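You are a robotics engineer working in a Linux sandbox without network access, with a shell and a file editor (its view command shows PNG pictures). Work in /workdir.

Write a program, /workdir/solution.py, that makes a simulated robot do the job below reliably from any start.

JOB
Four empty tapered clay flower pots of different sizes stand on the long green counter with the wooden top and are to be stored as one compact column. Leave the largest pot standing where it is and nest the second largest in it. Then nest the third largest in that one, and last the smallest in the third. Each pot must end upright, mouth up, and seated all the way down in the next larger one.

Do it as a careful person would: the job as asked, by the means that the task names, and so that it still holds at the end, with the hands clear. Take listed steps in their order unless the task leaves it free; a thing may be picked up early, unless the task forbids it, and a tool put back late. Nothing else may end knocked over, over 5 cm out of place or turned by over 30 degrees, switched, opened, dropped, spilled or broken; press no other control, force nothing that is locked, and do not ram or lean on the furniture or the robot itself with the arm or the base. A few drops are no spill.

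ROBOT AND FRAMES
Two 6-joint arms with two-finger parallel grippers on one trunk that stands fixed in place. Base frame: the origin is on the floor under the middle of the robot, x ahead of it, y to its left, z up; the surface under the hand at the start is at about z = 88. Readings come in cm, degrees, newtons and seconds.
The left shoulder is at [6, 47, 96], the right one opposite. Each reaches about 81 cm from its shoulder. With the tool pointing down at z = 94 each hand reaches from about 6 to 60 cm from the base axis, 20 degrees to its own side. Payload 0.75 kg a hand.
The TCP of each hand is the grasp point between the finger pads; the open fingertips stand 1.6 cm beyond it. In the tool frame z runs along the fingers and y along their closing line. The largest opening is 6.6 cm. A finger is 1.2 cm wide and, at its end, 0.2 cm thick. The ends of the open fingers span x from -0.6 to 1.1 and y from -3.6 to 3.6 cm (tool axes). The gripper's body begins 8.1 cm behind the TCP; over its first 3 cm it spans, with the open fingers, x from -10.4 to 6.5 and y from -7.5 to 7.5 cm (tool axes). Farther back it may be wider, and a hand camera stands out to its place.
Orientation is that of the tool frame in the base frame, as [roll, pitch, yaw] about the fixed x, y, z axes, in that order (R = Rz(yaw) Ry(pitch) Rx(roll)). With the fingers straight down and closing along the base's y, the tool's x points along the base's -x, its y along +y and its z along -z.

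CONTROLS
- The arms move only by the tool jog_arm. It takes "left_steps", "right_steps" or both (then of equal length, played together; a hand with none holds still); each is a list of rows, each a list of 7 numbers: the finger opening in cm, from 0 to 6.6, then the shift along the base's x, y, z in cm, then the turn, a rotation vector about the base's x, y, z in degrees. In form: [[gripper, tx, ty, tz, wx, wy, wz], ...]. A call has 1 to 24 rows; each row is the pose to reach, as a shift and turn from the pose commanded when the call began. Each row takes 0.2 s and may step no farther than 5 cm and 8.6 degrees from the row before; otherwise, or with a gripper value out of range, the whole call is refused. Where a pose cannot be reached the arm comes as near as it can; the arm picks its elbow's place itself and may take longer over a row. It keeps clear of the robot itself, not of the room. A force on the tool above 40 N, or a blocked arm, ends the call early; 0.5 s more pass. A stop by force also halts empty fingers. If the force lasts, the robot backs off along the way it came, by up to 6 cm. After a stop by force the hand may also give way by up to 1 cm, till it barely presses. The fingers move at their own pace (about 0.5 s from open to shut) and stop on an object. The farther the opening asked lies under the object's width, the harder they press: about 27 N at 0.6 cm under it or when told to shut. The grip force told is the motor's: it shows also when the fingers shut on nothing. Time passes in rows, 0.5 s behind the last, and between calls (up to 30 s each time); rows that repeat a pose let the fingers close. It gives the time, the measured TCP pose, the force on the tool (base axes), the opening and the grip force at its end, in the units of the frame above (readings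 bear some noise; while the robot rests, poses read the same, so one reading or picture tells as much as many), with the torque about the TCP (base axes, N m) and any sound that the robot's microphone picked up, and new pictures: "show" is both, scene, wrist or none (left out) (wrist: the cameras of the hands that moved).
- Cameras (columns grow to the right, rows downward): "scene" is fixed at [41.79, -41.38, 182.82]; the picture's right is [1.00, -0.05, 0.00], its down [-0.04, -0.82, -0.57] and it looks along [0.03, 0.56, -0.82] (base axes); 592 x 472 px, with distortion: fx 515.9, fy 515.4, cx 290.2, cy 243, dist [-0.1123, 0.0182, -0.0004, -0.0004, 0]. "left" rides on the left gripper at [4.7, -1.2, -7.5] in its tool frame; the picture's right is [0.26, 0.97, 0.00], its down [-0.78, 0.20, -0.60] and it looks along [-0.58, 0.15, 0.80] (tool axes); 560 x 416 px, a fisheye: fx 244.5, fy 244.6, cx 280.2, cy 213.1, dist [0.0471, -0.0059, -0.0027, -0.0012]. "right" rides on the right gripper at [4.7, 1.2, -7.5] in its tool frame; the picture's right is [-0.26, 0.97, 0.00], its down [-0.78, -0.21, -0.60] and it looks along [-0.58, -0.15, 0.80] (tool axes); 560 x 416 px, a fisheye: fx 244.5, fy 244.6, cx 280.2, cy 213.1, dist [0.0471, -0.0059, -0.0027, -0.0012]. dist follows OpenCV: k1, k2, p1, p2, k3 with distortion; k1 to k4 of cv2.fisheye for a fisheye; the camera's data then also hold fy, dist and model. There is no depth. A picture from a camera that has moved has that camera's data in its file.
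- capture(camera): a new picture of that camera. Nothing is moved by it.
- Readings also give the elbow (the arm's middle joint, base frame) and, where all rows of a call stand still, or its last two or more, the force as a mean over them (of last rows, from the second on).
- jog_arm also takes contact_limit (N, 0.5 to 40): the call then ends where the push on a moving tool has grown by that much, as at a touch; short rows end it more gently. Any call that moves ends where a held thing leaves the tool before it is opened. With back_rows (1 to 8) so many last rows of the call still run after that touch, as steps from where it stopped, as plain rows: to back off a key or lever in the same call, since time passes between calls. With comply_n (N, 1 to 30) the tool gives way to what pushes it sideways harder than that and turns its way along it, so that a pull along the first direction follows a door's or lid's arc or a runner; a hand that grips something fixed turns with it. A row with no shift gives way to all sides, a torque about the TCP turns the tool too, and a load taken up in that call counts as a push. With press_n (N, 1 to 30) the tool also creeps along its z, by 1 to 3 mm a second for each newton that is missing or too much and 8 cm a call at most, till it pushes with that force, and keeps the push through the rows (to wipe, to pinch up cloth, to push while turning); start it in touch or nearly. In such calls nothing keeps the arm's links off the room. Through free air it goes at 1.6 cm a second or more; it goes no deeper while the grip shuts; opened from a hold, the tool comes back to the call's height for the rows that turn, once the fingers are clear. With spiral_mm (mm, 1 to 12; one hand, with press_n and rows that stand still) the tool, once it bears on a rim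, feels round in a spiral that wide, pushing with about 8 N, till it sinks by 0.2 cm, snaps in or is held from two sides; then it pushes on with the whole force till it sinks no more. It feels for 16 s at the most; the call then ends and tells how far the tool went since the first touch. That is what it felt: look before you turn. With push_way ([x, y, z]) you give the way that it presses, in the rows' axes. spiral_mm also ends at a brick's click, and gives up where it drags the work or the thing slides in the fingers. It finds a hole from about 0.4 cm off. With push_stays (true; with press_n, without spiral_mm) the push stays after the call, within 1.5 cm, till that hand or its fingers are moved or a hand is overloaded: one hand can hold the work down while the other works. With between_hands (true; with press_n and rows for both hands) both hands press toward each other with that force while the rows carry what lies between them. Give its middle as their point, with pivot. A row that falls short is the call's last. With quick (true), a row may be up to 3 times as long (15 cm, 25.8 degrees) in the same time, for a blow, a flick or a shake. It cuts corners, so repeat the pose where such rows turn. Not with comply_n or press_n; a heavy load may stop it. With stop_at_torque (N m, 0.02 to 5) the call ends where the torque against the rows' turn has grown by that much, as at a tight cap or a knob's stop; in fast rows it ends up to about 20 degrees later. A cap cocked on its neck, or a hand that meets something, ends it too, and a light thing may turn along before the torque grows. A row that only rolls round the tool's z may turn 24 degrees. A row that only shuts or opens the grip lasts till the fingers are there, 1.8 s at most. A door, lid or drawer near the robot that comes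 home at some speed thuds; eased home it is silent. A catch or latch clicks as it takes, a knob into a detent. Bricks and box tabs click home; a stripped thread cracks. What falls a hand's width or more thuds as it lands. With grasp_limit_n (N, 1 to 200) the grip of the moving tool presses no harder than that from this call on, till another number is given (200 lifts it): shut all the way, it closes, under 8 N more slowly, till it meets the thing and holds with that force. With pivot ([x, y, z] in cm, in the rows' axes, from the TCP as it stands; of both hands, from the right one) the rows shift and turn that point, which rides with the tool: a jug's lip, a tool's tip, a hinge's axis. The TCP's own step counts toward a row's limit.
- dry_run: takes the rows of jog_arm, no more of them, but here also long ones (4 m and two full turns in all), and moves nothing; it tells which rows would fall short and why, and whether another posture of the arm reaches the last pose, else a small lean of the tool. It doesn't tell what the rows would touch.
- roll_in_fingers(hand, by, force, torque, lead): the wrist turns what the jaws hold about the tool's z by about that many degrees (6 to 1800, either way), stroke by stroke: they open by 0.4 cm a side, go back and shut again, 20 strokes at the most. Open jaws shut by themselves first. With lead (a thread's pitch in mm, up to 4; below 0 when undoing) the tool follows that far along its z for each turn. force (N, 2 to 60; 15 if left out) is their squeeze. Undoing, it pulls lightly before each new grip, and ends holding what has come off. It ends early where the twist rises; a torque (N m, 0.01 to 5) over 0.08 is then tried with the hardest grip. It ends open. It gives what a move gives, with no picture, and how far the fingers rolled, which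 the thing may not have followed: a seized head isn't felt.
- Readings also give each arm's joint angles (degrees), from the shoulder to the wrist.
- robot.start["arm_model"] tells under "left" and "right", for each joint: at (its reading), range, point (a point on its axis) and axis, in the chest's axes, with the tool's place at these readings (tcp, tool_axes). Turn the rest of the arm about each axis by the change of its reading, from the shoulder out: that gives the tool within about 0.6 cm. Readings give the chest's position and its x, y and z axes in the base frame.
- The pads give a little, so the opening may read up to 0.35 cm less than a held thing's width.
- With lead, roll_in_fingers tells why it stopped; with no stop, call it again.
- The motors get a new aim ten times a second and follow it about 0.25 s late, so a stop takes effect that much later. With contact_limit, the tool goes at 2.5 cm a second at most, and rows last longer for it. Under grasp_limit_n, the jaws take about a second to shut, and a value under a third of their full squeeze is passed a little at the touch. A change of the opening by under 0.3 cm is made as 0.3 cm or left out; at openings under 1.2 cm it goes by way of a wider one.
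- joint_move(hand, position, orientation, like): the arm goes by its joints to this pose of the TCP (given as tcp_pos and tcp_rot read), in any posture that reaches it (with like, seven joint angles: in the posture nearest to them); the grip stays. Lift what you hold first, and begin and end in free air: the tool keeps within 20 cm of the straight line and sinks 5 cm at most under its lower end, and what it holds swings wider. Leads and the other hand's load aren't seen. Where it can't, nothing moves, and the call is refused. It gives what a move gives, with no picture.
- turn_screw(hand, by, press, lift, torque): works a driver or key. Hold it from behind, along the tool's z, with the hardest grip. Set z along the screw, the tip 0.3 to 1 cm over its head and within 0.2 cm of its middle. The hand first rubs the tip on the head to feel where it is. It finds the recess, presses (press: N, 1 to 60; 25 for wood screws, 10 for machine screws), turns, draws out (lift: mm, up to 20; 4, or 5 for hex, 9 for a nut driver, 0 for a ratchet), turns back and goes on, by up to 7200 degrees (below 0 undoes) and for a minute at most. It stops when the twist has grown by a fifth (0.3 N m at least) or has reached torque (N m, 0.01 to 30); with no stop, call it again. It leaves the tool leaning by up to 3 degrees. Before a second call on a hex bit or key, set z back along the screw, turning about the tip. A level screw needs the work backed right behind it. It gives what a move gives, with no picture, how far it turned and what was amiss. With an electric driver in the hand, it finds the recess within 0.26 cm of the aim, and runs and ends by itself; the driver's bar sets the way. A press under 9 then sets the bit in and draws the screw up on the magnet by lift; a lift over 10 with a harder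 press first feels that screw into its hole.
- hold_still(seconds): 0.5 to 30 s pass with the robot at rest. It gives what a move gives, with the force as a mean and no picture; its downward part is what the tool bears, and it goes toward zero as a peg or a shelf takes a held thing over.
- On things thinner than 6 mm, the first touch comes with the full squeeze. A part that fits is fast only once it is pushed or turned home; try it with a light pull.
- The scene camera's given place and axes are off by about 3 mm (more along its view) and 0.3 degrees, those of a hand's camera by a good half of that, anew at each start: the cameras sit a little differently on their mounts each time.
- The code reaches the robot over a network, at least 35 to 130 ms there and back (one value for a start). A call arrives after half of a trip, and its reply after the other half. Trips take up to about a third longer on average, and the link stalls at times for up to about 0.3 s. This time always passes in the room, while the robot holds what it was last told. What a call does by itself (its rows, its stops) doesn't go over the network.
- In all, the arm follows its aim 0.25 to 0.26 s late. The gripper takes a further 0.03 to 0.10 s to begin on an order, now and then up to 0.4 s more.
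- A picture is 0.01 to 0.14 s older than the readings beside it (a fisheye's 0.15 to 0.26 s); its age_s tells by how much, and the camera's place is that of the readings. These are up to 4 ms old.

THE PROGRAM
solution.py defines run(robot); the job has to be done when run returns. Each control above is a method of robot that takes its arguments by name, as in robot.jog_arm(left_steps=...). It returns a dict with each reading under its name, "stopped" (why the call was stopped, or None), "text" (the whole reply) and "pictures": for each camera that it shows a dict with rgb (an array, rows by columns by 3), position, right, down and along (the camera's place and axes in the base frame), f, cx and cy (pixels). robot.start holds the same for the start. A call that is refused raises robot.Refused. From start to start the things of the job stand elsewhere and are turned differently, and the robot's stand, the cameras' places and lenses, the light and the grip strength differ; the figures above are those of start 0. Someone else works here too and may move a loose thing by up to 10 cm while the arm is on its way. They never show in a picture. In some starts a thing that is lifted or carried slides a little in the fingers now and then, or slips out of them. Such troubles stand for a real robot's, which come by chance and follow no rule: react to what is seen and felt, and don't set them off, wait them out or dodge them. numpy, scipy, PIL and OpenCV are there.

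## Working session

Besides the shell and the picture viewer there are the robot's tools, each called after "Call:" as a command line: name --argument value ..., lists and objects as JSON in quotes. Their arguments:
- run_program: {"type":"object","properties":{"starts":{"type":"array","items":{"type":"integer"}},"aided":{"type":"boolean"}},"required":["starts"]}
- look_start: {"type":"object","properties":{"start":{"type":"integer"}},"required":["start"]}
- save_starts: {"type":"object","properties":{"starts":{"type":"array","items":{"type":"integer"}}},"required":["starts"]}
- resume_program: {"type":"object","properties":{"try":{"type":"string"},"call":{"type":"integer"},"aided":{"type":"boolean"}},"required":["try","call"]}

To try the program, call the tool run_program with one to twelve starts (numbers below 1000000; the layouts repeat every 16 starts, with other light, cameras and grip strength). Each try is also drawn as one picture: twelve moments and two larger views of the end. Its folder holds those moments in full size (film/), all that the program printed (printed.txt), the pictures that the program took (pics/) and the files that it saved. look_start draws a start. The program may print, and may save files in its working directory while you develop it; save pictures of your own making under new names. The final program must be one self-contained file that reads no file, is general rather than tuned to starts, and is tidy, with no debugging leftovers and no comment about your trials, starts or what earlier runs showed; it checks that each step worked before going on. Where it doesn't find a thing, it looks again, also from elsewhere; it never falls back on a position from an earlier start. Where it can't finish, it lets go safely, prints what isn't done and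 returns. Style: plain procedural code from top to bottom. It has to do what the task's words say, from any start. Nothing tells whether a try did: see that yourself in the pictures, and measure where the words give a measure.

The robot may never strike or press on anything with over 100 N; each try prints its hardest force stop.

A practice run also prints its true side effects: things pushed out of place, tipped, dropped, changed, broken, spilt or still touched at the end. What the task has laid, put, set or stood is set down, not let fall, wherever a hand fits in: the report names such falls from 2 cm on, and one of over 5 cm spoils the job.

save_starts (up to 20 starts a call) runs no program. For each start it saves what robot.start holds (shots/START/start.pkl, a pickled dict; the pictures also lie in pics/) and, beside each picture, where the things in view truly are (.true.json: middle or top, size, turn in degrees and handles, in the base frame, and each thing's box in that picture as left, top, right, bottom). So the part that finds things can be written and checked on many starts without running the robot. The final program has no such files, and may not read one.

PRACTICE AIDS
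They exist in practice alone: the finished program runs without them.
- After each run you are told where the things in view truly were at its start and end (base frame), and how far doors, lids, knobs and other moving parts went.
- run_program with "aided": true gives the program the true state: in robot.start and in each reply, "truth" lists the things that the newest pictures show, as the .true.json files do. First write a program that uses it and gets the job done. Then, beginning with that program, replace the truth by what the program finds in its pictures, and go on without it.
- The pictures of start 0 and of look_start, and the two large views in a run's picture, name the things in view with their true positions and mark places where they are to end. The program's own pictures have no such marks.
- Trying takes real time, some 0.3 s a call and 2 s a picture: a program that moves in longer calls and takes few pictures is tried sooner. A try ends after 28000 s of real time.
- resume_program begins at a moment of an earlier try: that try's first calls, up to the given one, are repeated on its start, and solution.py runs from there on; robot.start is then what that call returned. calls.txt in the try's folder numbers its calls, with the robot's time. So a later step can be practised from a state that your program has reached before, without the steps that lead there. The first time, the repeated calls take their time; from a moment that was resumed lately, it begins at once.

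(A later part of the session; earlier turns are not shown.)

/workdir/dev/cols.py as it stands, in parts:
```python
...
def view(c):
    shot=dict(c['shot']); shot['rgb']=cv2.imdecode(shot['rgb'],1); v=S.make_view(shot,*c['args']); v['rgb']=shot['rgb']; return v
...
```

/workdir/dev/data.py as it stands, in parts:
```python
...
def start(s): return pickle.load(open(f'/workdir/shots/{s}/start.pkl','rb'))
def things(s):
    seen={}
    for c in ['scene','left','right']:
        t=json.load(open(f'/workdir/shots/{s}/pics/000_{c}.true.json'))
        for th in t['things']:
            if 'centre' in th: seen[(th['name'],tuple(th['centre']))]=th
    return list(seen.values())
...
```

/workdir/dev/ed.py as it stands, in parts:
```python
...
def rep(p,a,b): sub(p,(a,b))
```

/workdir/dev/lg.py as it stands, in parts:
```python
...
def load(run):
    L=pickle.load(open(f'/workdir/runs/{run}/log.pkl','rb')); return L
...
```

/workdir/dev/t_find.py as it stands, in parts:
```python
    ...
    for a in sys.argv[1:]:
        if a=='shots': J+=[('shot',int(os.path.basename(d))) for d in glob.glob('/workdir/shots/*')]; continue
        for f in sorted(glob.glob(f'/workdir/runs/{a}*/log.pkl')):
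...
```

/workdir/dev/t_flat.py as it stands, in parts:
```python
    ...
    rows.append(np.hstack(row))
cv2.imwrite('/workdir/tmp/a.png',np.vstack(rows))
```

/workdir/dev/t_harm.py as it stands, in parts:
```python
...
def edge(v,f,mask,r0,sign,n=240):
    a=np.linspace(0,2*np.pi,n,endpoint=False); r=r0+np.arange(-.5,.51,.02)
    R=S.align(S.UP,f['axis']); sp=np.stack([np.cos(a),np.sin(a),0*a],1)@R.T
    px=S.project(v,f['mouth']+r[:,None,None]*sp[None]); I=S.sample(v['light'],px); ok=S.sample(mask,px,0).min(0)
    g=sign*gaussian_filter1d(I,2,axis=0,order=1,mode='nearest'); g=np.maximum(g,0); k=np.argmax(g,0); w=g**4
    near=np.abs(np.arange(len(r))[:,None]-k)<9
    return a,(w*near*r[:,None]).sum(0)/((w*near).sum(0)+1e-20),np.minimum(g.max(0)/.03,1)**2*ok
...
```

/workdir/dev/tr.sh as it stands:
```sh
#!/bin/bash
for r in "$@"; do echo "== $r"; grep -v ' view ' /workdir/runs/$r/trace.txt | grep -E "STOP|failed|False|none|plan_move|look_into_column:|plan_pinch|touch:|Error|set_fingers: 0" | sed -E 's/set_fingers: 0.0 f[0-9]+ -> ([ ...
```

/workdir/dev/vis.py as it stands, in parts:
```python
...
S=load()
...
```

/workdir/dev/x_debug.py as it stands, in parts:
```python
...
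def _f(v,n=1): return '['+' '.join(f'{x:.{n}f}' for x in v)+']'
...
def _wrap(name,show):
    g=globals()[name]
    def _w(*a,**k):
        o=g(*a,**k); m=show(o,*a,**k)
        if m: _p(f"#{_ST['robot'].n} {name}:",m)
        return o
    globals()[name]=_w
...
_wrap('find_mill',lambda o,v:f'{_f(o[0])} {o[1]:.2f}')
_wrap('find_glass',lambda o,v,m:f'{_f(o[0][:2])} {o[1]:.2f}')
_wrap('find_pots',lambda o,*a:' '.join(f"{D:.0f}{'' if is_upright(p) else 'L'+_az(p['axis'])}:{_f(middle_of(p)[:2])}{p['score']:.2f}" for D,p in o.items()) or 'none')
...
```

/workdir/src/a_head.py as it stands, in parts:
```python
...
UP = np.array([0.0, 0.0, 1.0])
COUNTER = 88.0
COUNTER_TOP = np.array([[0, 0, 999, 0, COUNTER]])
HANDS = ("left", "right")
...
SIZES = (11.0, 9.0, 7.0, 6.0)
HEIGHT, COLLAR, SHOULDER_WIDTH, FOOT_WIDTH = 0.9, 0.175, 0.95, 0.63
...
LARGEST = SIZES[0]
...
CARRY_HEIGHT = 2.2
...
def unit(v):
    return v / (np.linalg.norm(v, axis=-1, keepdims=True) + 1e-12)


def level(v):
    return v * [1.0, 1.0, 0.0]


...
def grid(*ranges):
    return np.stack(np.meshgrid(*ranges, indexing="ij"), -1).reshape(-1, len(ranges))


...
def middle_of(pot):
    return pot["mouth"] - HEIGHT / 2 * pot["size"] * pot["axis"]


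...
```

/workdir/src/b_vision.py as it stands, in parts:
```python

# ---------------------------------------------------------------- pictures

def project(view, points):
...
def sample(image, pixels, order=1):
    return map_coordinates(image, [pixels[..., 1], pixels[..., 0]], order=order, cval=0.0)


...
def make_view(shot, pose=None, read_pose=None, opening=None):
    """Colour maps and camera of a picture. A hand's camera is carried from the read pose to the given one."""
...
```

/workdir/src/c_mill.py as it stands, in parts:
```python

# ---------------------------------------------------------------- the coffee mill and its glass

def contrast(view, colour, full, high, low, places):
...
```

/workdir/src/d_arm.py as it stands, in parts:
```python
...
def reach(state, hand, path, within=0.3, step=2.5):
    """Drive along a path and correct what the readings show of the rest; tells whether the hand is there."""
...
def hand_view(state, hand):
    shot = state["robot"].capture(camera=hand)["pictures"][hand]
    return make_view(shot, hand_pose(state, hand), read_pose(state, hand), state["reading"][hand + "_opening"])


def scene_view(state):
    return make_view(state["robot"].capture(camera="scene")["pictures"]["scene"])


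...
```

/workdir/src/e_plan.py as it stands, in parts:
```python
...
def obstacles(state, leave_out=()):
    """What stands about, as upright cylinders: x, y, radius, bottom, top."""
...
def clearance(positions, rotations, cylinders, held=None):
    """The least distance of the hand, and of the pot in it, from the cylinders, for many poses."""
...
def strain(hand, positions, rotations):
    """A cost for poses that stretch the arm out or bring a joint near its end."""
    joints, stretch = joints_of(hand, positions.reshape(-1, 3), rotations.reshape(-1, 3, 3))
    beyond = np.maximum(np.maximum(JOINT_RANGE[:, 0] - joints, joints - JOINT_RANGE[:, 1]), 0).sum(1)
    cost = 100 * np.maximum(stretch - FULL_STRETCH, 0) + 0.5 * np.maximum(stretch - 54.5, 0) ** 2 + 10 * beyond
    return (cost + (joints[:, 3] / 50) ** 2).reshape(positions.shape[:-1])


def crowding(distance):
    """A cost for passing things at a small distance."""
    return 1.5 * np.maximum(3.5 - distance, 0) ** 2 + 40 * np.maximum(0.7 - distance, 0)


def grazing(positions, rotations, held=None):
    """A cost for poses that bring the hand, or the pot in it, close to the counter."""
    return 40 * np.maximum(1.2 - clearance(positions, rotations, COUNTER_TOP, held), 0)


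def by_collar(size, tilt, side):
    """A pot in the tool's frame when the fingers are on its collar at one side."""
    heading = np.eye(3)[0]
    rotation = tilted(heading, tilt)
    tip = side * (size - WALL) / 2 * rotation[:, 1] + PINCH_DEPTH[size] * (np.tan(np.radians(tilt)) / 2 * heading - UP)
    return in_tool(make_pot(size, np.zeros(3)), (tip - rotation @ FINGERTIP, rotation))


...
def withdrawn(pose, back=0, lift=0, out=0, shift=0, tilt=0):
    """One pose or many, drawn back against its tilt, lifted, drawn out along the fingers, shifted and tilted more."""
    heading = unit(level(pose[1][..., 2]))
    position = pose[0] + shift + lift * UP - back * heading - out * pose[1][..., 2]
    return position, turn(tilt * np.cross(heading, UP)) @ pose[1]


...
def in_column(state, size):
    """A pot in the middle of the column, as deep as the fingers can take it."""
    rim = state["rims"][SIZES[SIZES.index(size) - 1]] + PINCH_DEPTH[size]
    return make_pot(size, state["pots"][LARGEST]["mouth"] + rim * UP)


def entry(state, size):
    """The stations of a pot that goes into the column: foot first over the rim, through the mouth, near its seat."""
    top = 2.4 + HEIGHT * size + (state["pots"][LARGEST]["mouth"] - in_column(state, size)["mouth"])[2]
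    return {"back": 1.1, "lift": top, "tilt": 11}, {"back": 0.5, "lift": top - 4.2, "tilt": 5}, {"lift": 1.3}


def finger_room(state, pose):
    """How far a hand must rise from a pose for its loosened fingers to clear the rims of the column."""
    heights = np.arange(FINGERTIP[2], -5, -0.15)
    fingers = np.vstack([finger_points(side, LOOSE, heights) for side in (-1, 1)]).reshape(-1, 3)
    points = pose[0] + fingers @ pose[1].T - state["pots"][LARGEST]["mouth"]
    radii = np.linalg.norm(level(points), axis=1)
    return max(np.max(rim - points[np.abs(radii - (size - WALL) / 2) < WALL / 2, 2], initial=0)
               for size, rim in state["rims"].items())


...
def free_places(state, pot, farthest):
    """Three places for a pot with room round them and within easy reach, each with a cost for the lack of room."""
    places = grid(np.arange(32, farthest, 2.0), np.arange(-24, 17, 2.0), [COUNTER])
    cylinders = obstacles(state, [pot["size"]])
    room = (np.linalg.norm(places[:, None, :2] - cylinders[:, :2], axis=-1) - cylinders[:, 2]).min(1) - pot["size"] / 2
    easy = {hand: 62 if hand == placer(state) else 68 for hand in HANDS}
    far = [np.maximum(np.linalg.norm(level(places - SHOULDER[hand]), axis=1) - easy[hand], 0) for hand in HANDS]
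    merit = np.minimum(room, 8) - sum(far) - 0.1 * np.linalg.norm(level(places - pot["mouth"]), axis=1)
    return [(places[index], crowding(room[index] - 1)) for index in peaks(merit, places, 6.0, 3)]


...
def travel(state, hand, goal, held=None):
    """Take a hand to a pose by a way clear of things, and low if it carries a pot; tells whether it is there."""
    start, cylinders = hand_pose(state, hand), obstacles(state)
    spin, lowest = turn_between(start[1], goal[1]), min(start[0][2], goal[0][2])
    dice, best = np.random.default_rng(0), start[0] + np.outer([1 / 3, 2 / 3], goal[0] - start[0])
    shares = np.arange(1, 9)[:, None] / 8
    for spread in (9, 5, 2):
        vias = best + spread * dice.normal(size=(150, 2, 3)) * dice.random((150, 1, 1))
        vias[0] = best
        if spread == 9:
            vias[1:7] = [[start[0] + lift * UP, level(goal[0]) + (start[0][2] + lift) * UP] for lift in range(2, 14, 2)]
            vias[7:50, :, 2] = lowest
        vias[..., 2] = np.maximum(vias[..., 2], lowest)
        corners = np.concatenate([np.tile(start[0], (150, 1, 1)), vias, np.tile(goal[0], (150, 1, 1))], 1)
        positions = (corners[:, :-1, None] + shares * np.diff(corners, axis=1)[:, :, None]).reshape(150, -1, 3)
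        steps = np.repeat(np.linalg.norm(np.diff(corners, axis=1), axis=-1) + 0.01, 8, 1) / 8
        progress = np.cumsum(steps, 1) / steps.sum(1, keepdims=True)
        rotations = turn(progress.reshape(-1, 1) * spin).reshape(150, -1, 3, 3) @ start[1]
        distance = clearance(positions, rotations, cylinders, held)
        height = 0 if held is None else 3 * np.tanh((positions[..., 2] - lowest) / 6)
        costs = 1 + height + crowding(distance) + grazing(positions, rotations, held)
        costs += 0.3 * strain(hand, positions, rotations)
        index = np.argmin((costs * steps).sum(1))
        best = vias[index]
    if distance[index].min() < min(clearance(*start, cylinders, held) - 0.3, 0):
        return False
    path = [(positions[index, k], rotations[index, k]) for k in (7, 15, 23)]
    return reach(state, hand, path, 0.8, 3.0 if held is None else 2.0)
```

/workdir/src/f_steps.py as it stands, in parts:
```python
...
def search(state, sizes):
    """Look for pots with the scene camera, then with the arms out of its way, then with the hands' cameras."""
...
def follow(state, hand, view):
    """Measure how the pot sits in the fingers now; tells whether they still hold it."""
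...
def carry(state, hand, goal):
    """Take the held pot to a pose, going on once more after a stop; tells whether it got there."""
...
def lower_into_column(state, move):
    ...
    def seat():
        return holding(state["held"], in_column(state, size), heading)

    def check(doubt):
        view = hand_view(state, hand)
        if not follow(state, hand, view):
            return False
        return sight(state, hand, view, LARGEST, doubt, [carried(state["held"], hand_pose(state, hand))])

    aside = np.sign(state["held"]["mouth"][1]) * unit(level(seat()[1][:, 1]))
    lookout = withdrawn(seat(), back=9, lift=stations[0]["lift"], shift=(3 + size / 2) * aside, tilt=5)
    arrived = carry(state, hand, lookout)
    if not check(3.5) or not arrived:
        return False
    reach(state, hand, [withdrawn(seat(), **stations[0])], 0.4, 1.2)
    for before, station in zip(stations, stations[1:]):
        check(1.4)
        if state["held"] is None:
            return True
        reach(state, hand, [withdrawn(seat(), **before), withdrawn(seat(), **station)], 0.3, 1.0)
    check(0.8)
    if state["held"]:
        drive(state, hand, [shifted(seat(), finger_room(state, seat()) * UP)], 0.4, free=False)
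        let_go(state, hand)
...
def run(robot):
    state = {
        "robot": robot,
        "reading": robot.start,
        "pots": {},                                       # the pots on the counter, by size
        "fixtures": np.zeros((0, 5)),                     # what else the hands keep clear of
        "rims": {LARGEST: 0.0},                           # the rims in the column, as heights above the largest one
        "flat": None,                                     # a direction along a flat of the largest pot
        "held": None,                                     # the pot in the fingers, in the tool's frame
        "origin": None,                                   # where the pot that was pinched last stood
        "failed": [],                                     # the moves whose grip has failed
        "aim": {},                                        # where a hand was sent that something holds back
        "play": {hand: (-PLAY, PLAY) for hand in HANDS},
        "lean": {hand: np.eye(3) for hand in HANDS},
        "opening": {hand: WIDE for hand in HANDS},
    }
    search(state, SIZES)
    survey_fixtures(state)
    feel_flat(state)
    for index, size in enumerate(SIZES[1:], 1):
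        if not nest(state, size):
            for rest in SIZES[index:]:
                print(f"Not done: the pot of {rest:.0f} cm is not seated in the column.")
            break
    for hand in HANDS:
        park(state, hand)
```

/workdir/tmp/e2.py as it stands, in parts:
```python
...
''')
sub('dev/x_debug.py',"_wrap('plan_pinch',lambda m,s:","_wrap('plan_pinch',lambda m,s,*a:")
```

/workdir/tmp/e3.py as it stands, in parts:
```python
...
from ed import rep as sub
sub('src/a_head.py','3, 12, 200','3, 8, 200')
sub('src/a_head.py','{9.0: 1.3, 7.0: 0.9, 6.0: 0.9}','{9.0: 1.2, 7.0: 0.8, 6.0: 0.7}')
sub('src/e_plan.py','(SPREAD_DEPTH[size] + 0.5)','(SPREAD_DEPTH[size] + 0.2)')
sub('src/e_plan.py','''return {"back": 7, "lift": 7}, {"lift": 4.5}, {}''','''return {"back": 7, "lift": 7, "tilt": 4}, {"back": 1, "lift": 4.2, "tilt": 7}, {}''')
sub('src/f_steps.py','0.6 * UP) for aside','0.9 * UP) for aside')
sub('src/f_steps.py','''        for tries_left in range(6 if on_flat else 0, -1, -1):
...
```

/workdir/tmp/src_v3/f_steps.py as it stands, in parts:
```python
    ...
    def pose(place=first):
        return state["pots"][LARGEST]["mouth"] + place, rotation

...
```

```bash
cd /workdir && cat dev/t_slide.py; cat > dev/t_loss.py <<'E'
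import pickle,glob,numpy as np,sys
for f in sorted(sum([glob.glob(f'runs/{a}*/log.pkl') for a in sys.argv[1:]],[])):
    L=pickle.load(open(f,'rb')); P={}; 
    def pots(e): return {round(t['size'][0]):t for t in e[4] or [] if t['name']=='clay pot' and 'centre' in t}
    for i,e in enumerate(L):
        if e[0]=='view': P.update(pots(e)); lv=e
        if e[0]=='call' and e[4]['stopped'] and 'left the tool' in e[4]['stopped']:
            h='left' if 'left_steps' in e[3] else 'right'; tcp=np.array(e[4][h+'_tcp_pos'])
            if not lv[3] or not P: 
                lv=[v for v in L[:i] if v[0]=='view' and v[3]][-1]
            t0=lv[3][1][0]
            D=min([d for d in P if d<11] ,key=lambda d:np.linalg.norm(np.array(P[d]['centre'])-t0)-0.01*P[d]['centre'][2]); off=np.array(P[D]['centre'])-t0
            at=tcp+off; Q={}
            for v in [v for v in L[i:] if v[0]=='view'][:3]: Q.update(pots(v))
            w=[x for x in L[i:] if x[0]=='drive'][0][-1]
            q=Q.get(D); col=np.array(P[11]['centre'])
            print(f.split('/')[1],e[1],h[0],D,'foot h %.1f'%(at[2]-.45*D-88),'at',at[:2].round(),'col d %.0f'%np.linalg.norm((at-col)[:2]),'off',off[:2].round(),'->',None if q is None else ((np.array(q['centre'])-at)[:2].round(),'t',q['tilt'],'IN' if np.linalg.norm((np.array(q['centre'])-col)[:2])<1.5 else ''),w.split('<',1)[1][:40])
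E
python dev/t_loss.py 01 02 03
```

```text
import pickle,sys,glob,numpy as np
for f in sorted(sum([glob.glob(f'/workdir/runs/{a}*/log.pkl') for a in sys.argv[1:]],[]),key=lambda f:(f.split('/')[-2][:3],int(f.split('start')[1].split('/')[0]))):
    L=pickle.load(open(f,'rb')); out=[]; last=None; prev={}; jumps=[]
    for e in L:
        if e[0]!='view' or not e[4]: continue
        P={round(t['size'][0]):t for t in e[4] if t['name']=='clay pot' and 'centre' in t}
        w=e[5].replace('hand_view<','')
        held=e[3] and w.split('<')[0] in('pick','check','set_down')
        if held:
            (p,R),(rp,rR),op=e[3]
            D=min(P,key=lambda D:np.linalg.norm(np.array(P[D]['centre'])+[0,0,.45*D]-rp)+(9 if D==11 else 0))
            if w.startswith('pick'): out.append(f'| {D}:'); last=D
            if last in P: out.append(f"{(rp[2]-P[last]['centre'][2]-.45*last):.1f}/t{P[last]['tilt']}" if op>.2 else 'X')
        for D,t in P.items():
            if D in prev and not held and D!=last and np.linalg.norm(np.array(t['centre'])-prev[D]['centre'])>2.5: jumps.append((e[1],D,prev[D]['centre'],t['centre'],prev[D]['yaw'],t['yaw']))
            prev[D]=t
    print(f.split('/')[-2][4:],' '.join(out),jumps or '')
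018_start2 42 r 9 foot h 3.2 at [36. -3.] col d 19 off [4. 1.] -> (array([-0.,  5.]), 't', 0, '') travel<lower_into_column
019_start11 141 l 6 foot h 4.0 at [53.  3.] col d 0 off [ 0. -2.] -> (array([-0.,  0.]), 't', 0, 'IN') lower_into_column<nest
019_start14 34 l 9 foot h 12.5 at [49.  7.] col d 11 off [4. 2.] -> (array([-4.,  1.]), 't', 78, '') travel<lower_into_column
019_start15 32 r 9 foot h 3.3 at [32. -3.] col d 17 off [-3.  3.] -> (array([3., 2.]), 't', 0, '') travel<lower_into_column
019_start18 114 r 7 foot h 16.7 at [ 59. -35.] col d 27 off [ 2. -1.] -> (array([-7., -5.]), 't', 78, '') travel<lower_into_column
028_start11 131 l 6 foot h 12.0 at [55. 16.] col d 13 off [3. 1.] -> (array([-5., -3.]), 't', 78, '') travel<carry
028_start15 42 r 9 foot h 4.2 at [ 46. -12.] col d 0 off [-2.  4.] -> (array([-0., -0.]), 't', 0, 'IN') lower_into_column<nest
028_start22 136 r 6 foot h 5.7 at [ 49. -14.] col d 13 off [-1.  2.] -> (array([ 3., -5.]), 't', 0, '') travel<carry
029_start20 40 r 7 foot h 0.6 at [52.  0.] col d 0 off [-0. -1.] -> (array([ 0., -1.]), 't', 2, 'IN') back_off<twist
032_start25 94 l 7 foot h 2.1 at [44. 18.] col d 15 off [2. 2.] -> (array([-2.,  0.]), 't', 0, '') travel<carry
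032_start31 75 r 7 foot h 3.2 at [ 59. -22.] col d 17 off [ 2. -1.] -> (array([3., 5.]), 't', 0, '') travel<carry
032_start33 81 r 7 foot h 12.3 at [ 49. -17.] col d 11 off [ 2. -2.] -> (array([2., 2.]), 't', 78, '') travel<carry
032_start39 88 r 7 foot h 2.9 at [ 54. -28.] col d 18 off [ 1. -3.] -> (array([4., 0.]), 't', 0, '') travel<carry
032_start39 109 r 7 foot h 5.7 at [ 48. -23.] col d 12 off [0. 3.] -> (array([ 3., -6.]), 't', 0, '') travel<carry
035_start2 125 r 7 foot h 3.5 at [ 58. -29.] col d 22 off [ 2. -2.] -> (array([ 2., -0.]), 't', 0, '') travel<carry
036_start48 52 l 9 foot h 10.9 at [59.  4.] col d 0 off [4. 2.] -> (array([-0., -0.]), 't', 0, 'IN') lower_into_column<nest
036_start48 99 l 7 foot h 11.8 at [58. 10.] col d 7 off [2. 1.] -> (array([7., 7.]), 't', 180, '') lower_into_column<nest
036_start56 74 r 7 foot h 2.7 at [ 45. -23.] col d 17 off [-1.  3.] -> (array([ 3., -4.]), 't', 0, '') travel<carry
036_start58 196 l 6 foot h 2.7 at [38. -6.] col d 25 off [3. 0.] -> (array([-20.,  -1.]), 't', 78, '') pick<nest
```

View /workdir/runs/036_start58/film.png

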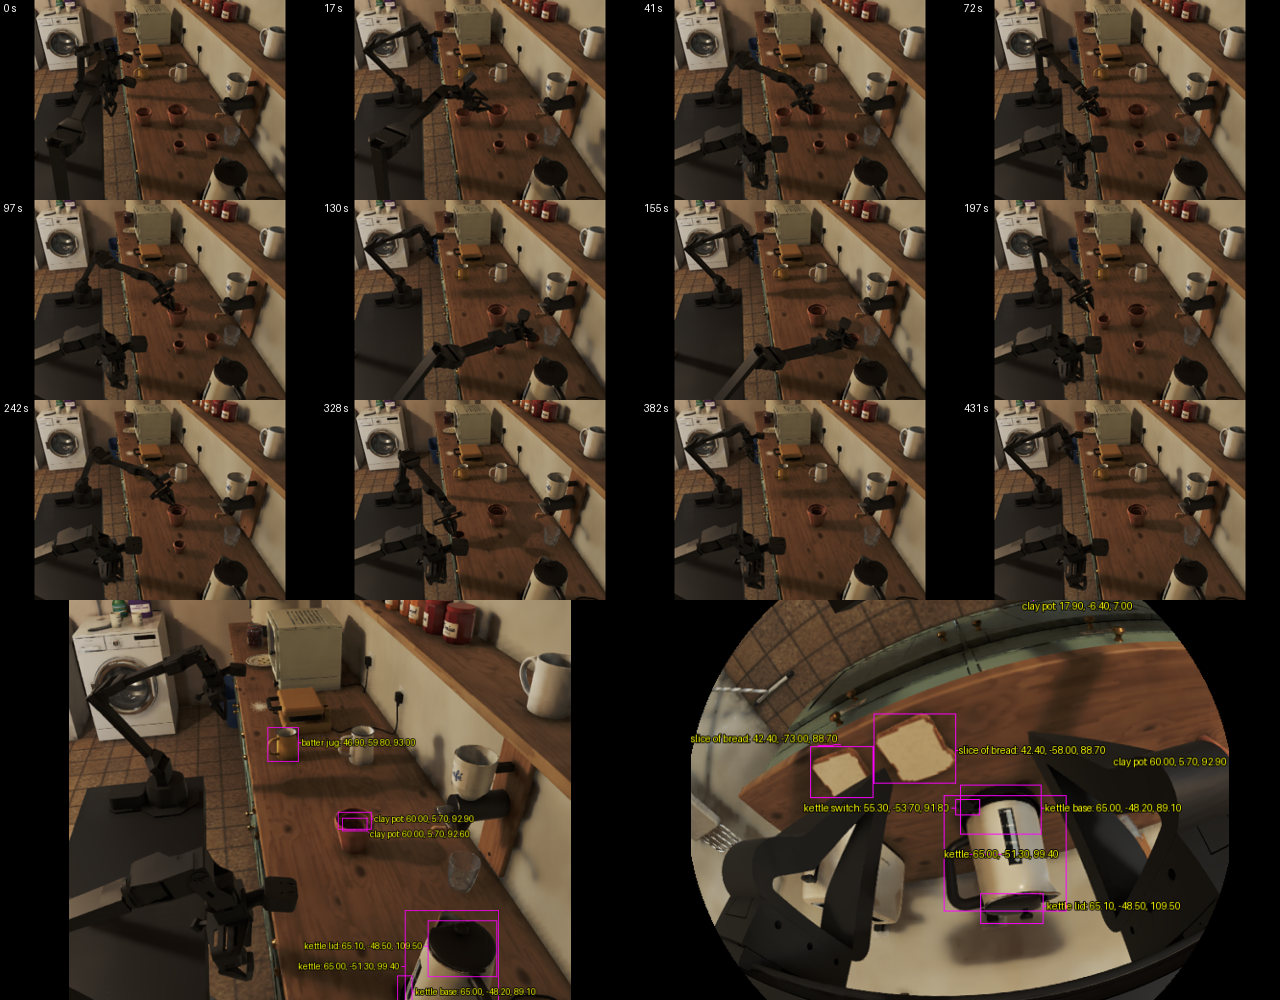

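```bash
cd /workdir && cat dev/data.py dev/vis.py | head -60; ls shots; cat dev/plot.py | head -30
```

```text
import json, pickle, numpy as np
def start(s): return pickle.load(open(f'/workdir/shots/{s}/start.pkl','rb'))
def things(s):
    seen={}
    for c in ['scene','left','right']:
        t=json.load(open(f'/workdir/shots/{s}/pics/000_{c}.true.json'))
        for th in t['things']:
            if 'centre' in th: seen[(th['name'],tuple(th['centre']))]=th
    return list(seen.values())
def pots(s):
    return sorted([(t['size'][0],t['centre'][0],t['centre'][1]) for t in things(s) if t['name']=='clay pot'],reverse=True)
import cv2, numpy as np
def load():
    import glob, types
    S=types.ModuleType('S'); exec(compile(''.join(open(f).read() for f in sorted(glob.glob('/workdir/src/[a-y]_*.py'))),'main','exec'),S.__dict__); return S
S=load()
def draw(rgb,view,pots,scale=2,gamma=.65,mask=None,rim=()):
    im=(255*(rgb[:,:,::-1]/255.)**gamma).astype(np.uint8)
    im=cv2.resize(im,None,fx=scale,fy=scale,interpolation=cv2.INTER_CUBIC)
    if mask is not None:
        cs,_=cv2.findContours(cv2.resize((mask>0).astype(np.uint8),None,fx=scale,fy=scale,interpolation=cv2.INTER_NEAREST),cv2.RETR_LIST,cv2.CHAIN_APPROX_NONE); cv2.drawContours(im,cs,-1,(255,255,0),1)
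    for k,p in enumerate(list(pots)+list(rim)):
        if p is None: continue
        X,n,rt=S.pot_edges(view,p,k>=len(pots))
        for q,t in zip((S.project(view,X)+.5)*scale-.5,rt): cv2.circle(im,tuple(np.round(q).astype(int)),1,(0,255,0) if t==0 else (0,255,255),-1)
    return im
0
1
10
11
12
13
14
15
16
17
18
19
2
20
21
22
23
24
25
26
27
28
29
3
30
31
34
37
38
4
45
5
6
7
8
9
import cv2,numpy as np
def scatter(x,y,c,xl,yl,cl,title,dx,dy,W=400,H=260):
    im=np.full((H,W,3),255,np.uint8); X=lambda v:int(30+(v-xl[0])/(xl[1]-xl[0])*(W-40)); Y=lambda v:int(H-18-(v-yl[0])/(yl[1]-yl[0])*(H-36))
    for v in np.arange(np.ceil(xl[0]/dx)*dx,xl[1]+1e-9,dx): cv2.line(im,(X(v),Y(yl[0])),(X(v),Y(yl[1])),(220,)*3); cv2.putText(im,f'{v:g}',(X(v)-8,H-4),0,.35,(0,0,0))
    for v in np.arange(np.ceil(yl[0]/dy)*dy,yl[1]+1e-9,dy): cv2.line(im,(X(xl[0]),Y(v)),(X(xl[1]),Y(v)),(220,)*3); cv2.putText(im,f'{v:.2g}',(0,Y(v)+4),0,.35,(0,0,0))
    col=cv2.applyColorMap(np.uint8(np.clip((np.array(c)-cl[0])/(cl[1]-cl[0]),0,1)*255).reshape(-1,1),cv2.COLORMAP_JET)[:,0] if len(x) else []
    for a,b,k in zip(x,y,col): cv2.circle(im,(X(a),Y(b)),3,tuple(int(v) for v in k),-1)
    cv2.putText(im,title,(35,13),0,.45,(0,0,0)); return im
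```

```bash
cd /workdir && cat > dev/t_edge.py <<'E'
from vis import *; from data import *; import sys,glob
ims=[]
MX={}
for s in sorted(int(p.split('/')[-1]) for p in glob.glob('/workdir/shots/*')):
    for t in things(s):
        if 'crank' in t['name']: MX[s%16]=t['centre'][0]
print(MX)
for s in [0,1,2,3,9,10,26,12,13,15,31,38]:
    d=start(s); v=S.make_view(d['pictures']['scene']); rgb=d['pictures']['scene']['rgb']
    G=S.grid(np.arange(5,60,.25),np.arange(-45,45,.25),[88]); px=S.project(v,G).reshape(220,360,2).astype(np.float32)
    im=cv2.remap(rgb,px[...,0],px[...,1],1)[:,:,::-1]; im=(255*(im/255.)**.7).astype(np.uint8).copy()
    for x in range(10,60,10): cv2.putText(im,f'-{x}',(0,(x-5)*4+4),0,.4,(0,255,255))
    cv2.putText(im,f'{s} mill {MX.get(s%16)} cam {v["eye"][0]:.0f}',(100,210),0,.5,(0,255,0)); ims.append(im)
cv2.imwrite('/workdir/tmp/a.png',np.vstack([np.hstack(ims[i:i+3]) for i in range(0,12,3)]))
E
cd dev && python t_edge.py
```

```text
{0: 70.5, 1: 65.5, 3: 65.5, 6: 70.5, 7: 70.5, 8: 65.5, 9: 65.5, 11: 70.6, 12: 65.5, 13: 65.5, 14: 65.5, 2: 70.6, 4: 70.5, 15: 65.5, 5: 70.5}
```

View /workdir/tmp/a.png

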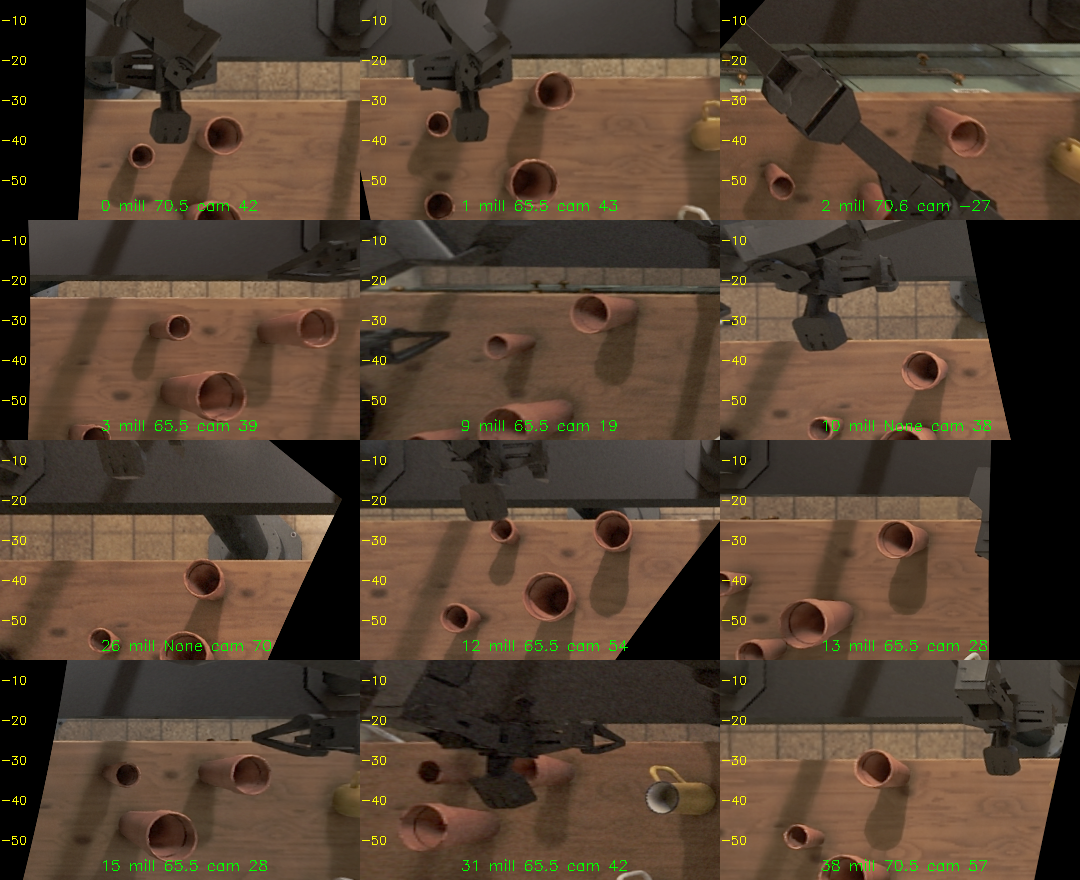

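```bash
cd /workdir && cat > dev/t_edge.py <<'E'
from vis import *; from data import *; import sys,glob,pickle
MX={0: 70.5, 1: 65.5, 3: 65.5, 6: 70.5, 7: 70.5, 8: 65.5, 9: 65.5, 11: 70.6, 12: 65.5, 13: 65.5, 14: 65.5, 2: 70.6, 4: 70.5, 15: 65.5, 5: 70.5,10:75.5}
def find_front(view):
    xs=np.arange(15,56,0.5)
    px=S.project(view,S.grid(xs,np.arange(-40,36,1.0),[88]))
    tint,seen=(S.sample(view[n],px).reshape(len(xs),-1) for n in('tint','open'))
    wood=np.median(tint[xs>42][seen[xs>42]>0])
    like=np.clip(1.5-np.abs(tint/wood-1)/0.15,0,1)
    sc=[((like[i+2:i+6].mean(0)-like[i-5:i-1].mean(0))*seen[i-5]*seen[i+5]).mean() for i in range(5,len(xs)-6)]
    sc=np.array(sc); i=np.argmax(sc); second=np.where(np.abs(np.arange(len(sc))-i)>7,sc,-1).max()
    return xs[5+i],sc[i],second,wood,np.median(tint[i+1:i+3][seen[i+1:i+3]>0])
V=[(s,start(s)['pictures']['scene']) for s in sorted(int(p.split('/')[-1]) for p in glob.glob('/workdir/shots/*'))]
for f in sorted(glob.glob('/workdir/runs/03[26]*/log.pkl')):
    s=int(f.split('start')[1].split('/')[0])
    if s in [v[0] for v in V]: continue
    e=[e for e in pickle.load(open(f,'rb')) if e[0]=='view'][0]; sh=dict(e[2]); sh['rgb']=cv2.imdecode(sh['rgb'],1); V.append((s,sh))
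for s,sh in V:
    o=find_front(S.make_view(sh)); print(s,'err %.1f sc %.2f/%.2f wood %.2f before %.2f'%(o[0]-(MX[s%16]-40.5),*o[1:]),end=' | ' if s%2==0 else '\n')
E
cd dev && python t_edge.py
```

```text
0 err -0.5 sc 0.70/0.13 wood 0.85 before 0.52 | 1 err 0.0 sc 0.64/0.15 wood 0.86 before 0.60
2 err -2.6 sc 0.65/0.20 wood 0.89 before 0.25 | 3 err -0.5 sc 0.90/0.24 wood 0.85 before 0.63
4 err -1.0 sc 0.55/0.31 wood 0.94 before 0.55 | 5 err -0.5 sc 0.81/0.07 wood 0.99 before 0.73
6 err 0.0 sc 0.79/0.10 wood 0.86 before 0.51 | 7 err -0.5 sc 0.84/0.11 wood 0.92 before 0.67
8 err -1.5 sc 0.97/0.09 wood 0.88 before 0.23 | 9 err -2.0 sc 0.85/0.18 wood 0.75 before 0.29
10 err 0.0 sc 0.64/0.07 wood 0.82 before 0.54 | 11 err -1.1 sc 0.94/0.09 wood 0.85 before 0.24
12 err -0.5 sc 0.76/0.13 wood 0.83 before 0.54 | 13 err -0.5 sc 0.68/0.12 wood 0.86 before 0.59
14 err 0.0 sc 0.90/0.09 wood 0.87 before 0.57 | 15 err 0.5 sc 0.69/0.24 wood 0.69 before 0.42
16 err -0.5 sc 0.54/0.16 wood 0.84 before 0.32 | 17 err -2.0 sc 0.67/0.09 wood 0.76 before 0.15
18 err 0.4 sc 0.80/0.13 wood 0.87 before 0.51 | 19 err -0.5 sc 0.79/0.11 wood 0.78 before 0.22
20 err -0.5 sc 0.66/0.09 wood 0.76 before 0.54 | 21 err -1.0 sc 0.43/0.22 wood 0.91 before 0.34
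22 err -1.0 sc 0.71/0.28 wood 0.88 before 0.30 | 23 err -0.5 sc 0.66/0.19 wood 0.78 before 0.53
24 err -1.0 sc 0.76/0.12 wood 0.80 before 0.52 | 25 err 0.0 sc 0.85/0.11 wood 0.91 before 0.63
26 err -0.5 sc 0.70/0.24 wood 0.89 before 0.67 | 27 err -0.6 sc 0.80/0.15 wood 0.84 before 0.57
28 err -1.0 sc 0.75/0.13 wood 0.89 before 0.61 | 29 err -0.5 sc 0.70/0.19 wood 0.92 before 0.63
30 err 0.0 sc 0.86/0.16 wood 0.86 before 0.62 | 31 err 1.5 sc 0.60/0.17 wood 0.85 before 0.51
34 err -0.1 sc 0.67/0.15 wood 0.78 before 0.47 | 37 err -0.5 sc 0.59/0.18 wood 0.80 before 0.22
38 err -0.5 sc 0.67/0.14 wood 0.83 before 0.62 | 45 err 0.5 sc 0.80/0.11 wood 0.91 before 0.67
32 err -1.5 sc 0.57/0.19 wood 0.91 before 0.32 | 33 err -0.5 sc 0.66/0.12 wood 0.82 before 0.50
35 err -0.5 sc 0.71/0.14 wood 0.83 before 0.54
39 err -0.5 sc 0.76/0.12 wood 1.12 before 0.87
48 err -1.0 sc 0.74/0.06 wood 0.93 before 0.62 | 49 err 0.0 sc 0.83/0.17 wood 0.85 before 0.60
50 err -0.6 sc 0.77/0.15 wood 0.87 before 0.39 | 51 err -0.5 sc 0.91/0.09 wood 0.90 before 0.61
52 err 0.0 sc 0.75/0.14 wood 0.92 before 0.65 | 53 err -1.0 sc 0.77/0.19 wood 0.91 before 0.62
54 err -1.5 sc 0.69/0.07 wood 0.84 before 0.56 | 55 err -0.5 sc 0.74/0.14 wood 0.95 before 0.64
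56 err -3.0 sc 0.89/0.11 wood 0.96 before 0.30 | 57 err -1.0 sc 0.61/0.16 wood 0.87 before 0.27
58 err -0.5 sc 0.93/0.15 wood 0.90 before 0.34 | 63 err -1.0 sc 0.67/0.14 wood 0.81 before 0.47
```

```bash
cd /workdir && bash dev/tr.sh 036_start57 036_start52 036_start56 | cut -c1-170; grep -h "MOVED" runs/036*/trace.txt | head; grep -B3 "sight: False" runs/036_start52/trace.txt runs/032_start3[04]/trace.txt runs/028_start2[12]/trace.txt | cut -c1-200
```

```text
== 036_start57
#8 plan_pinch: left c12 t33 h-18
w0.45@-18 w0.41@-18 
#27 plan_move: 9.0 left t33 s-1 o3.0 c12 h-54>-63 nest True goal [53.8 5.8 99.1]
w0.76@-54 w0.56@-72 w0.41@-36 
#72 touch: miss [0.1 0.0 -0.2] F [11 -11 2] lower_into_column
#77 look_into_column: 9.0 -0.87 true [0.0 0.0 -0.9] col [53.6 6.6]y-40 t0 dyaw 0
#77 plan_move: 7.0 right t57 s1 o3.0 c11 h78>72 nest False goal [36.0 14.0 94.3]
#88 reach: failed miss [-0.2 -0.3 -1.9] close_in<pinch<pick
#88 close_in: False
#89 pinch: False
#89 pick: False
#89 plan_move: 7.0 right t54 s-1 o3.0 c12 h-36>0 nest False goal [32.0 8.0 94.3]
w0.78@-36 
#108 touch: miss [0.0 0.2 0.7] F [-0 0 1] set_down
#110 plan_move: 7.0 left t33 s-1 o3.0 c12 h-60>-63 nest True goal [53.8 5.8 97.5]
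w0.71@-60 w0.38@-42 
#144 touch: miss [0.1 0.0 -0.1] F [3 -2 1] lower_into_column
#150 look_into_column: 7.0 -1.30 true [0.0 0.1 -2.1] col [53.6 6.5]y-40 t0 dyaw 0
#150 plan_move: 6.0 left t33 s-1 o3.0 c12 h-60>-63 nest True goal [53.8 5.7 96.3]
w0.71@-60 w0.57@-78 w0.36@-42 
#195 touch: miss [0.1 -0.0 -0.2] F [1 0 -3] lower_into_column
#200 look_into_column: 6.0 0.90 true [0.0 0.0 -1.2] col [53.5 6.5]y-40 t1 dyaw 0
== 036_start52
#4 plan_pinch: left c15 t39 h-24
w0.85@-24 w0.48@-42 w0.41@-42 
#29 plan_move: 9.0 left t42 s1 o3.0 c16 h-54>-42 nest True goal [53.1 0.6 98.8]
w0.82@-54 w0.41@-72 
#53 sight: False
#59 touch: miss [0.0 -0.2 -0.5] F [2 -3 -5] lower_into_column
#64 look_into_column: 9.0 -0.97 true [0.0 0.0 -0.9] col [53.2 1.2]y109 t0 dyaw 0
#64 plan_move: 7.0 right t45 s1 o3.0 c17 h36>48 nest True goal [53.5 1.2 97.2]
w0.65@36 w0.37@22 
#101 touch: miss [-0.1 0.1 -0.1] F [-7 -10 -7] lower_into_column
#106 look_into_column: 7.0 -1.25 true [0.0 0.0 -2.1] col [53.1 1.2]y109 t0 dyaw 0
#106 plan_move: 6.0 left t42 s1 o3.0 c15 h-48>-42 nest True goal [53.1 1.3 96.9]
w0.68@-48 w0.48@-32 
#140 touch: miss [0.0 0.0 -0.0] F [2 -2 -0] lower_into_column
#145 look_into_column: 6.0 0.90 true [0.0 0.0 -1.2] col [53.1 1.2]y109 t0 dyaw 0
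== 036_start56
#5 plan_pinch: right c8 t21 h12
w0.45@12 w0.45@12 
#18 plan_move: 9.0 right t21 s-1 o3.0 c9 h36>12 nest True goal [47.4 -5.3 98.9]
w0.73@36 w0.38@54 
#51 touch: miss [-0.1 -0.1 -0.3] F [-4 -3 -2] lower_into_column
#56 look_into_column: 9.0 -0.97 true [0.0 0.0 -0.9] col [46.9 -5.6]y81 t0 dyaw 0
#56 plan_move: 7.0 right t21 s-1 o3.0 c8 h18>12 nest True goal [47.6 -5.6 97.3]
w0.38@18 
#74 STOP stopped in row 5 (right hand): the held thing left the tool; the commanded pose is now the measured one | stopped in row 5 (right hand): the 
#74 reach: failed miss [7.9 -21.7 -9.6] travel<carry
#74 travel: failed
#77 follow: False
#78 plan_move: 7.0 right t21 s-1 o3.0 c8 h24>12 nest True goal [47.6 -5.6 97.3]
w0.63@24 w0.38@12 
#109 touch: miss [0.0 -0.1 -0.1] F [11 11 3] lower_into_column
#114 look_into_column: 7.0 -1.15 true [0.0 0.0 -2.1] col [46.9 -5.6]y81 t1 dyaw 0
#114 plan_move: 6.0 right t21 s-1 o3.0 c8 h24>12 nest True goal [47.6 -5.5 96.1]
w0.38@23 
#139 touch: miss [0.1 -0.1 0.2] F [8 10 6] lower_into_column
#144 look_into_column: 6.0 0.80 true [0.0 0.0 -1.2] col [47.0 -5.5]y81 t1 dyaw 0
runs/036_start52/trace.txt-     fit 11 sight<check<lower_into_column at [53.42 0.78 97.42] d [0.31 0.21 -0.39] ax [0.7 0.4] m 0.85 n 49 0.1s
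runs/036_start52/trace.txt-#53 view 91 hand_view<check<lower_into_column tcp [55.1 4.7 108.5] open 0.41  11:[52.9 0.7 92.9]t0y114 9:[53.2 1.1 104.2]t10y24 7:[66.2 -16.6 91.1]t0y-90 6:[40.4 -10.9 90.7]
runs/036_start52/trace.txt-     fit 11 sight<check<lower_into_column at [53.13 0.39 97.45] d [-0.36 -0.43 -0.01] ax [0.1 0.1] m 0.69 n 15 0.2s
runs/036_start52/trace.txt:#53 sight: False
--
runs/032_start30/trace.txt-     fit 11 sight<check<lower_into_column at [48.82 -4.59 97.64] d [0.08 1.30 0.23] ax [-0.6 0.5] m 0.88 n 59 0.0s
runs/032_start30/trace.txt-#41 view 72 hand_view<check<lower_into_column tcp [50.4 -0.6 108.6] open 0.43  11:[48.3 -4.8 92.9]t0y80 9:[48.4 -4.5 104.3]t12y168 7:[54.1 -21.8 91.1]t0y129 6:[29.8 -22.5 90
runs/032_start30/trace.txt-     fit 11 sight<check<lower_into_column at [48.22 -4.69 97.52] d [-0.54 -0.16 -0.07] ax [0.4 0.3] m 0.61 n 9 0.1s
runs/032_start30/trace.txt:#41 sight: False
--
runs/032_start34/trace.txt-     fit 11 sight<check<lower_into_column at [53.73 -8.22 97.17] d [0.12 -0.01 -0.74] ax [0.8 -0.9] m 0.80 n 49 0.1s
runs/032_start34/trace.txt-#51 view 88 hand_view<check<lower_into_column tcp [55.5 -12.1 108.7] open 0.42  11:[53.3 -7.7 92.9]t0y17 9:[53.3 -8.2 104.2]t11y108 7:[65.6 -35.4 91.1]t0y-61 6:[47.5 -32.4 9
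runs/032_start34/trace.txt-     fit 11 sight<check<lower_into_column at [53.96 -7.71 97.22] d [0.14 0.61 0.01] ax [-0.4 0.5] m 0.56 n 16 0.1s
runs/032_start34/trace.txt:#51 sight: False
--
runs/028_start21/trace.txt-     fit 11 sight<check<lower_into_column at [55.21 2.12 96.99] d [0.12 0.36 -0.65] ax [1.2 -1.4] m 0.90 n 58 0.1s
runs/028_start21/trace.txt-#39 view 68 hand_view<check<lower_into_column tcp [56.4 5.8 108.1] open 0.41  11:[54.7 0.7 92.9]t0y-93 9:[54.7 1.0 103.8]t11y43 7:[57.0 -12.5 91.1]t0y159 6:[38.8 -5.9 90.7]t
runs/028_start21/trace.txt-     fit 11 sight<check<lower_into_column at [55.26 1.61 97.09] d [-0.09 -0.36 -0.01] ax [-0.0 0.1] m 0.72 n 12 0.1s
runs/028_start21/trace.txt:#39 sight: False
--
runs/028_start22/trace.txt-     fit 11 sight<check<lower_into_column at [60.46 -5.34 97.35] d [1.07 0.04 -0.06] ax [-0.6 -0.6] m 0.89 n 55 0.0s
runs/028_start22/trace.txt-#46 view 80 hand_view<check<lower_into_column tcp [60.5 -9.5 108.1] open 0.42  11:[59.0 -5.6 92.9]t0y179 9:[59.7 -5.5 104.1]t11y46 7:[64.3 -35.3 91.1]t0y-152 6:[49.3 -19.8 9
runs/028_start22/trace.txt-     fit 11 sight<check<lower_into_column at [60.05 -5.26 96.91] d [-0.34 0.13 -0.38] ax [0.4 0.1] m 0.67 n 11 0.1s
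runs/028_start22/trace.txt:#46 sight: False
```

```bash
cd /workdir && cp -r src tmp/src_v8 && python - <<'E'
import sys; sys.path.insert(0,'dev')
from ed import rep
def A(a,b): rep('src/a_head.py',a,b)
def C(a,b): rep('src/c_mill.py',a,b)
def E_(a,b): rep('src/e_plan.py',a,b)
def F(a,b): rep('src/f_steps.py',a,b)
A('COUNTER = 88.0\n','COUNTER, TOP_THICKNESS = 88.0, 4.0\n')
C('''# ---------------------------------------------------------------- the coffee mill and its glass
''','''# ---------------------------------------------------------------- the counter's edge, the coffee mill and its glass

def find_front(view):
    """The x at which the counter's wooden top begins."""
    xs = np.arange(12, 56, 0.5)
    pixels = project(view, grid(xs, np.arange(-40, 36, 1.0), [COUNTER]))
    tint, seen = (sample(view[name], pixels).reshape(len(xs), -1) for name in ("tint", "open"))
    wood = np.median(tint[xs > 42][seen[xs > 42] > 0])
    wooden = np.clip(1.5 - np.abs(tint / wood - 1) / 0.15, 0, 1)
    steps = [np.mean((wooden[k + 2:k + 6] - wooden[k - 5:k - 1]) * seen[k - 5] * seen[k + 5]) for k in range(5, len(xs) - 6)]
    front = xs[5 + np.argmax(steps)] + 0.5
    return front + TOP_THICKNESS * max(front - view["eye"][0], 0) / (view["eye"][2] - COUNTER)

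''')
C('''    steps = [np.mean((wooden[k + 2:k + 6] - wooden[k - 5:k - 1]) * seen[k - 5] * seen[k + 5]) for k in range(5, len(xs) - 6)]
''','''    steps = [np.mean((wooden[k + 2:k + 6] - wooden[k - 5:k - 1]) * seen[k - 5] * seen[k + 5])
             for k in range(5, len(xs) - 6)]
''')
E_('''def by_collar(''','''def brink(state, positions, rotations, held):
    """A cost for poses that hold a pot near the counter's front edge."""
    return 0.15 * np.maximum(state["front"] + 9 - (positions + rotations @ middle_of(held))[..., 0], 0) ** 2


def by_collar(''')
E_('''    places = grid(np.arange(32, farthest, 2.0), np.arange(-24, 17, 2.0), [COUNTER])
    cylinders = obstacles(state, [pot["size"]])
    room = (np.linalg.norm(places[:, None, :2] - cylinders[:, :2], axis=-1) - cylinders[:, 2]).min(1) - pot["size"] / 2
''','''    nearest = max(state["front"] + 7, 32)
    places = grid(np.arange(nearest, max(farthest, nearest + 5), 2.0), np.arange(-24, 17, 2.0), [COUNTER])
    cylinders = obstacles(state, [pot["size"]])
    room = (np.linalg.norm(places[:, None, :2] - cylinders[:, :2], axis=-1) - cylinders[:, 2]).min(1) - pot["size"] / 2
    room = np.minimum(room, places[:, 0] - state["front"] - 4)
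''')
E_('''        height = 0 if held is None else 3 * np.tanh((positions[..., 2] - lowest) / 6)
        costs = 1 + height + crowding(distance) + grazing(positions, rotations, held)
        costs += 0.3 * strain(hand, positions, rotations)
''','''        costs = 1 + crowding(distance) + grazing(positions, rotations, held) + 0.3 * strain(hand, positions, rotations)
        if held is not None:
            costs += 3 * np.tanh((positions[..., 2] - lowest) / 6) + brink(state, positions, rotations, held)
''')
E_('''def finger_room(''','''def lookouts(state, hand, seat):
    """Poses beside the column from which a hand sees it past the held pot: a low one if there is room, and a high one."""
    held = state["held"]
    size = held["size"]
    aside = np.sign(held["mouth"][1]) * unit(level(seat[1][:, 1]))
    high = withdrawn(seat, back=9, lift=entry(state, size)[0]["lift"], shift=(3 + size / 2) * aside, tilt=5)
    lift = COUNTER + CARRY_HEIGHT + HEIGHT * size - in_column(state, size)["mouth"][2]
    offsets = grid(np.arange(4, 17, 2.0), np.arange(2, 11, 2.0) + size / 2)
    low = [withdrawn(seat, back=back, lift=lift, shift=far * aside) for back, far in offsets]
    positions, rotations = (np.array([pose[k] for pose in low]) for k in (0, 1))
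    costs = crowding(clearance(positions, rotations, obstacles(state), held)) + grazing(positions, rotations, held)
    costs += brink(state, positions, rotations, held) + np.maximum(strain(hand, positions, rotations) - 5, 0)
    costs += 0.5 * np.linalg.norm(offsets - [9, 3 + size / 2], axis=1)
    return [low[np.argmin(costs)], high] if costs.min() < 12 else [high]


def finger_room(''')
F('''    aside = np.sign(state["held"]["mouth"][1]) * unit(level(seat()[1][:, 1]))
    lookout = withdrawn(seat(), back=9, lift=stations[0]["lift"], shift=(3 + size / 2) * aside, tilt=5)
    arrived = carry(state, hand, lookout)
    if not check(3.5) or not arrived:
        return False
    reach(state, hand, [withdrawn(seat(), **stations[0])], 0.4, 1.2)
''','''    for lookout in lookouts(state, hand, seat()):
        arrived = carry(state, hand, lookout)
        ready = check(3.5) and arrived
        if ready or state["held"] is None:
            break
    if not ready:
        return False
    if not carry(state, hand, withdrawn(seat(), **stations[0])):
        return not follow(state, hand, hand_view(state, hand))
''')
F('''    search(state, SIZES)
    survey''','''    search(state, SIZES)
    state["front"] = find_front(scene_view(state))
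    survey''')
F('''        "rims": {LARGEST: 0.0},  ''','''        "front": None,                                    # the x of the counter's front edge
        "rims": {LARGEST: 0.0},  ''')
rep('dev/x_debug.py','''_wrap('find_glass',''','''_wrap('find_front',lambda o,v:f'{o:.1f}')
_wrap('lookouts',lambda o,*a:' '.join(_f(p[0]) for p in o))
_wrap('find_glass',''')
E
awk 'length>120{print FILENAME":"FNR": "length" "$0}' src/*.py; sed -n '/^def lower_into_column/,/^def twist/p' src/f_steps.py
```

```text
src/e_plan.py:143: 122     """Poses beside the column from which a hand sees it past the held pot: a low one if there is room, and a high one."""
def lower_into_column(state, move):
    """Lower the held pot into the column as far as the fingers go and let it go; tells whether it got there."""
    hand, size, heading = move["hand"], state["held"]["size"], move["put_heading"]
    stations = entry(state, size)

    def seat():
        return holding(state["held"], in_column(state, size), heading)

    def check(doubt):
        view = hand_view(state, hand)
        if not follow(state, hand, view):
            return False
        return sight(state, hand, view, LARGEST, doubt, [carried(state["held"], hand_pose(state, hand))])

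    for lookout in lookouts(state, hand, seat()):
        arrived = carry(state, hand, lookout)
        ready = check(3.5) and arrived
        if ready or state["held"] is None:
            break
    if not ready:
        return False
    if not carry(state, hand, withdrawn(seat(), **stations[0])):
        return not follow(state, hand, hand_view(state, hand))
    for before, station in zip(stations, stations[1:]):
        check(1.4)
        if state["held"] is None:
            return True
        reach(state, hand, [withdrawn(seat(), **before), withdrawn(seat(), **station)], 0.3, 1.0)
    check(0.8)
    if state["held"]:
        drive(state, hand, [shifted(seat(), finger_room(state, seat()) * UP)], 0.4, free=False)
        let_go(state, hand)
    return True


def twist(state, size, rim):
```

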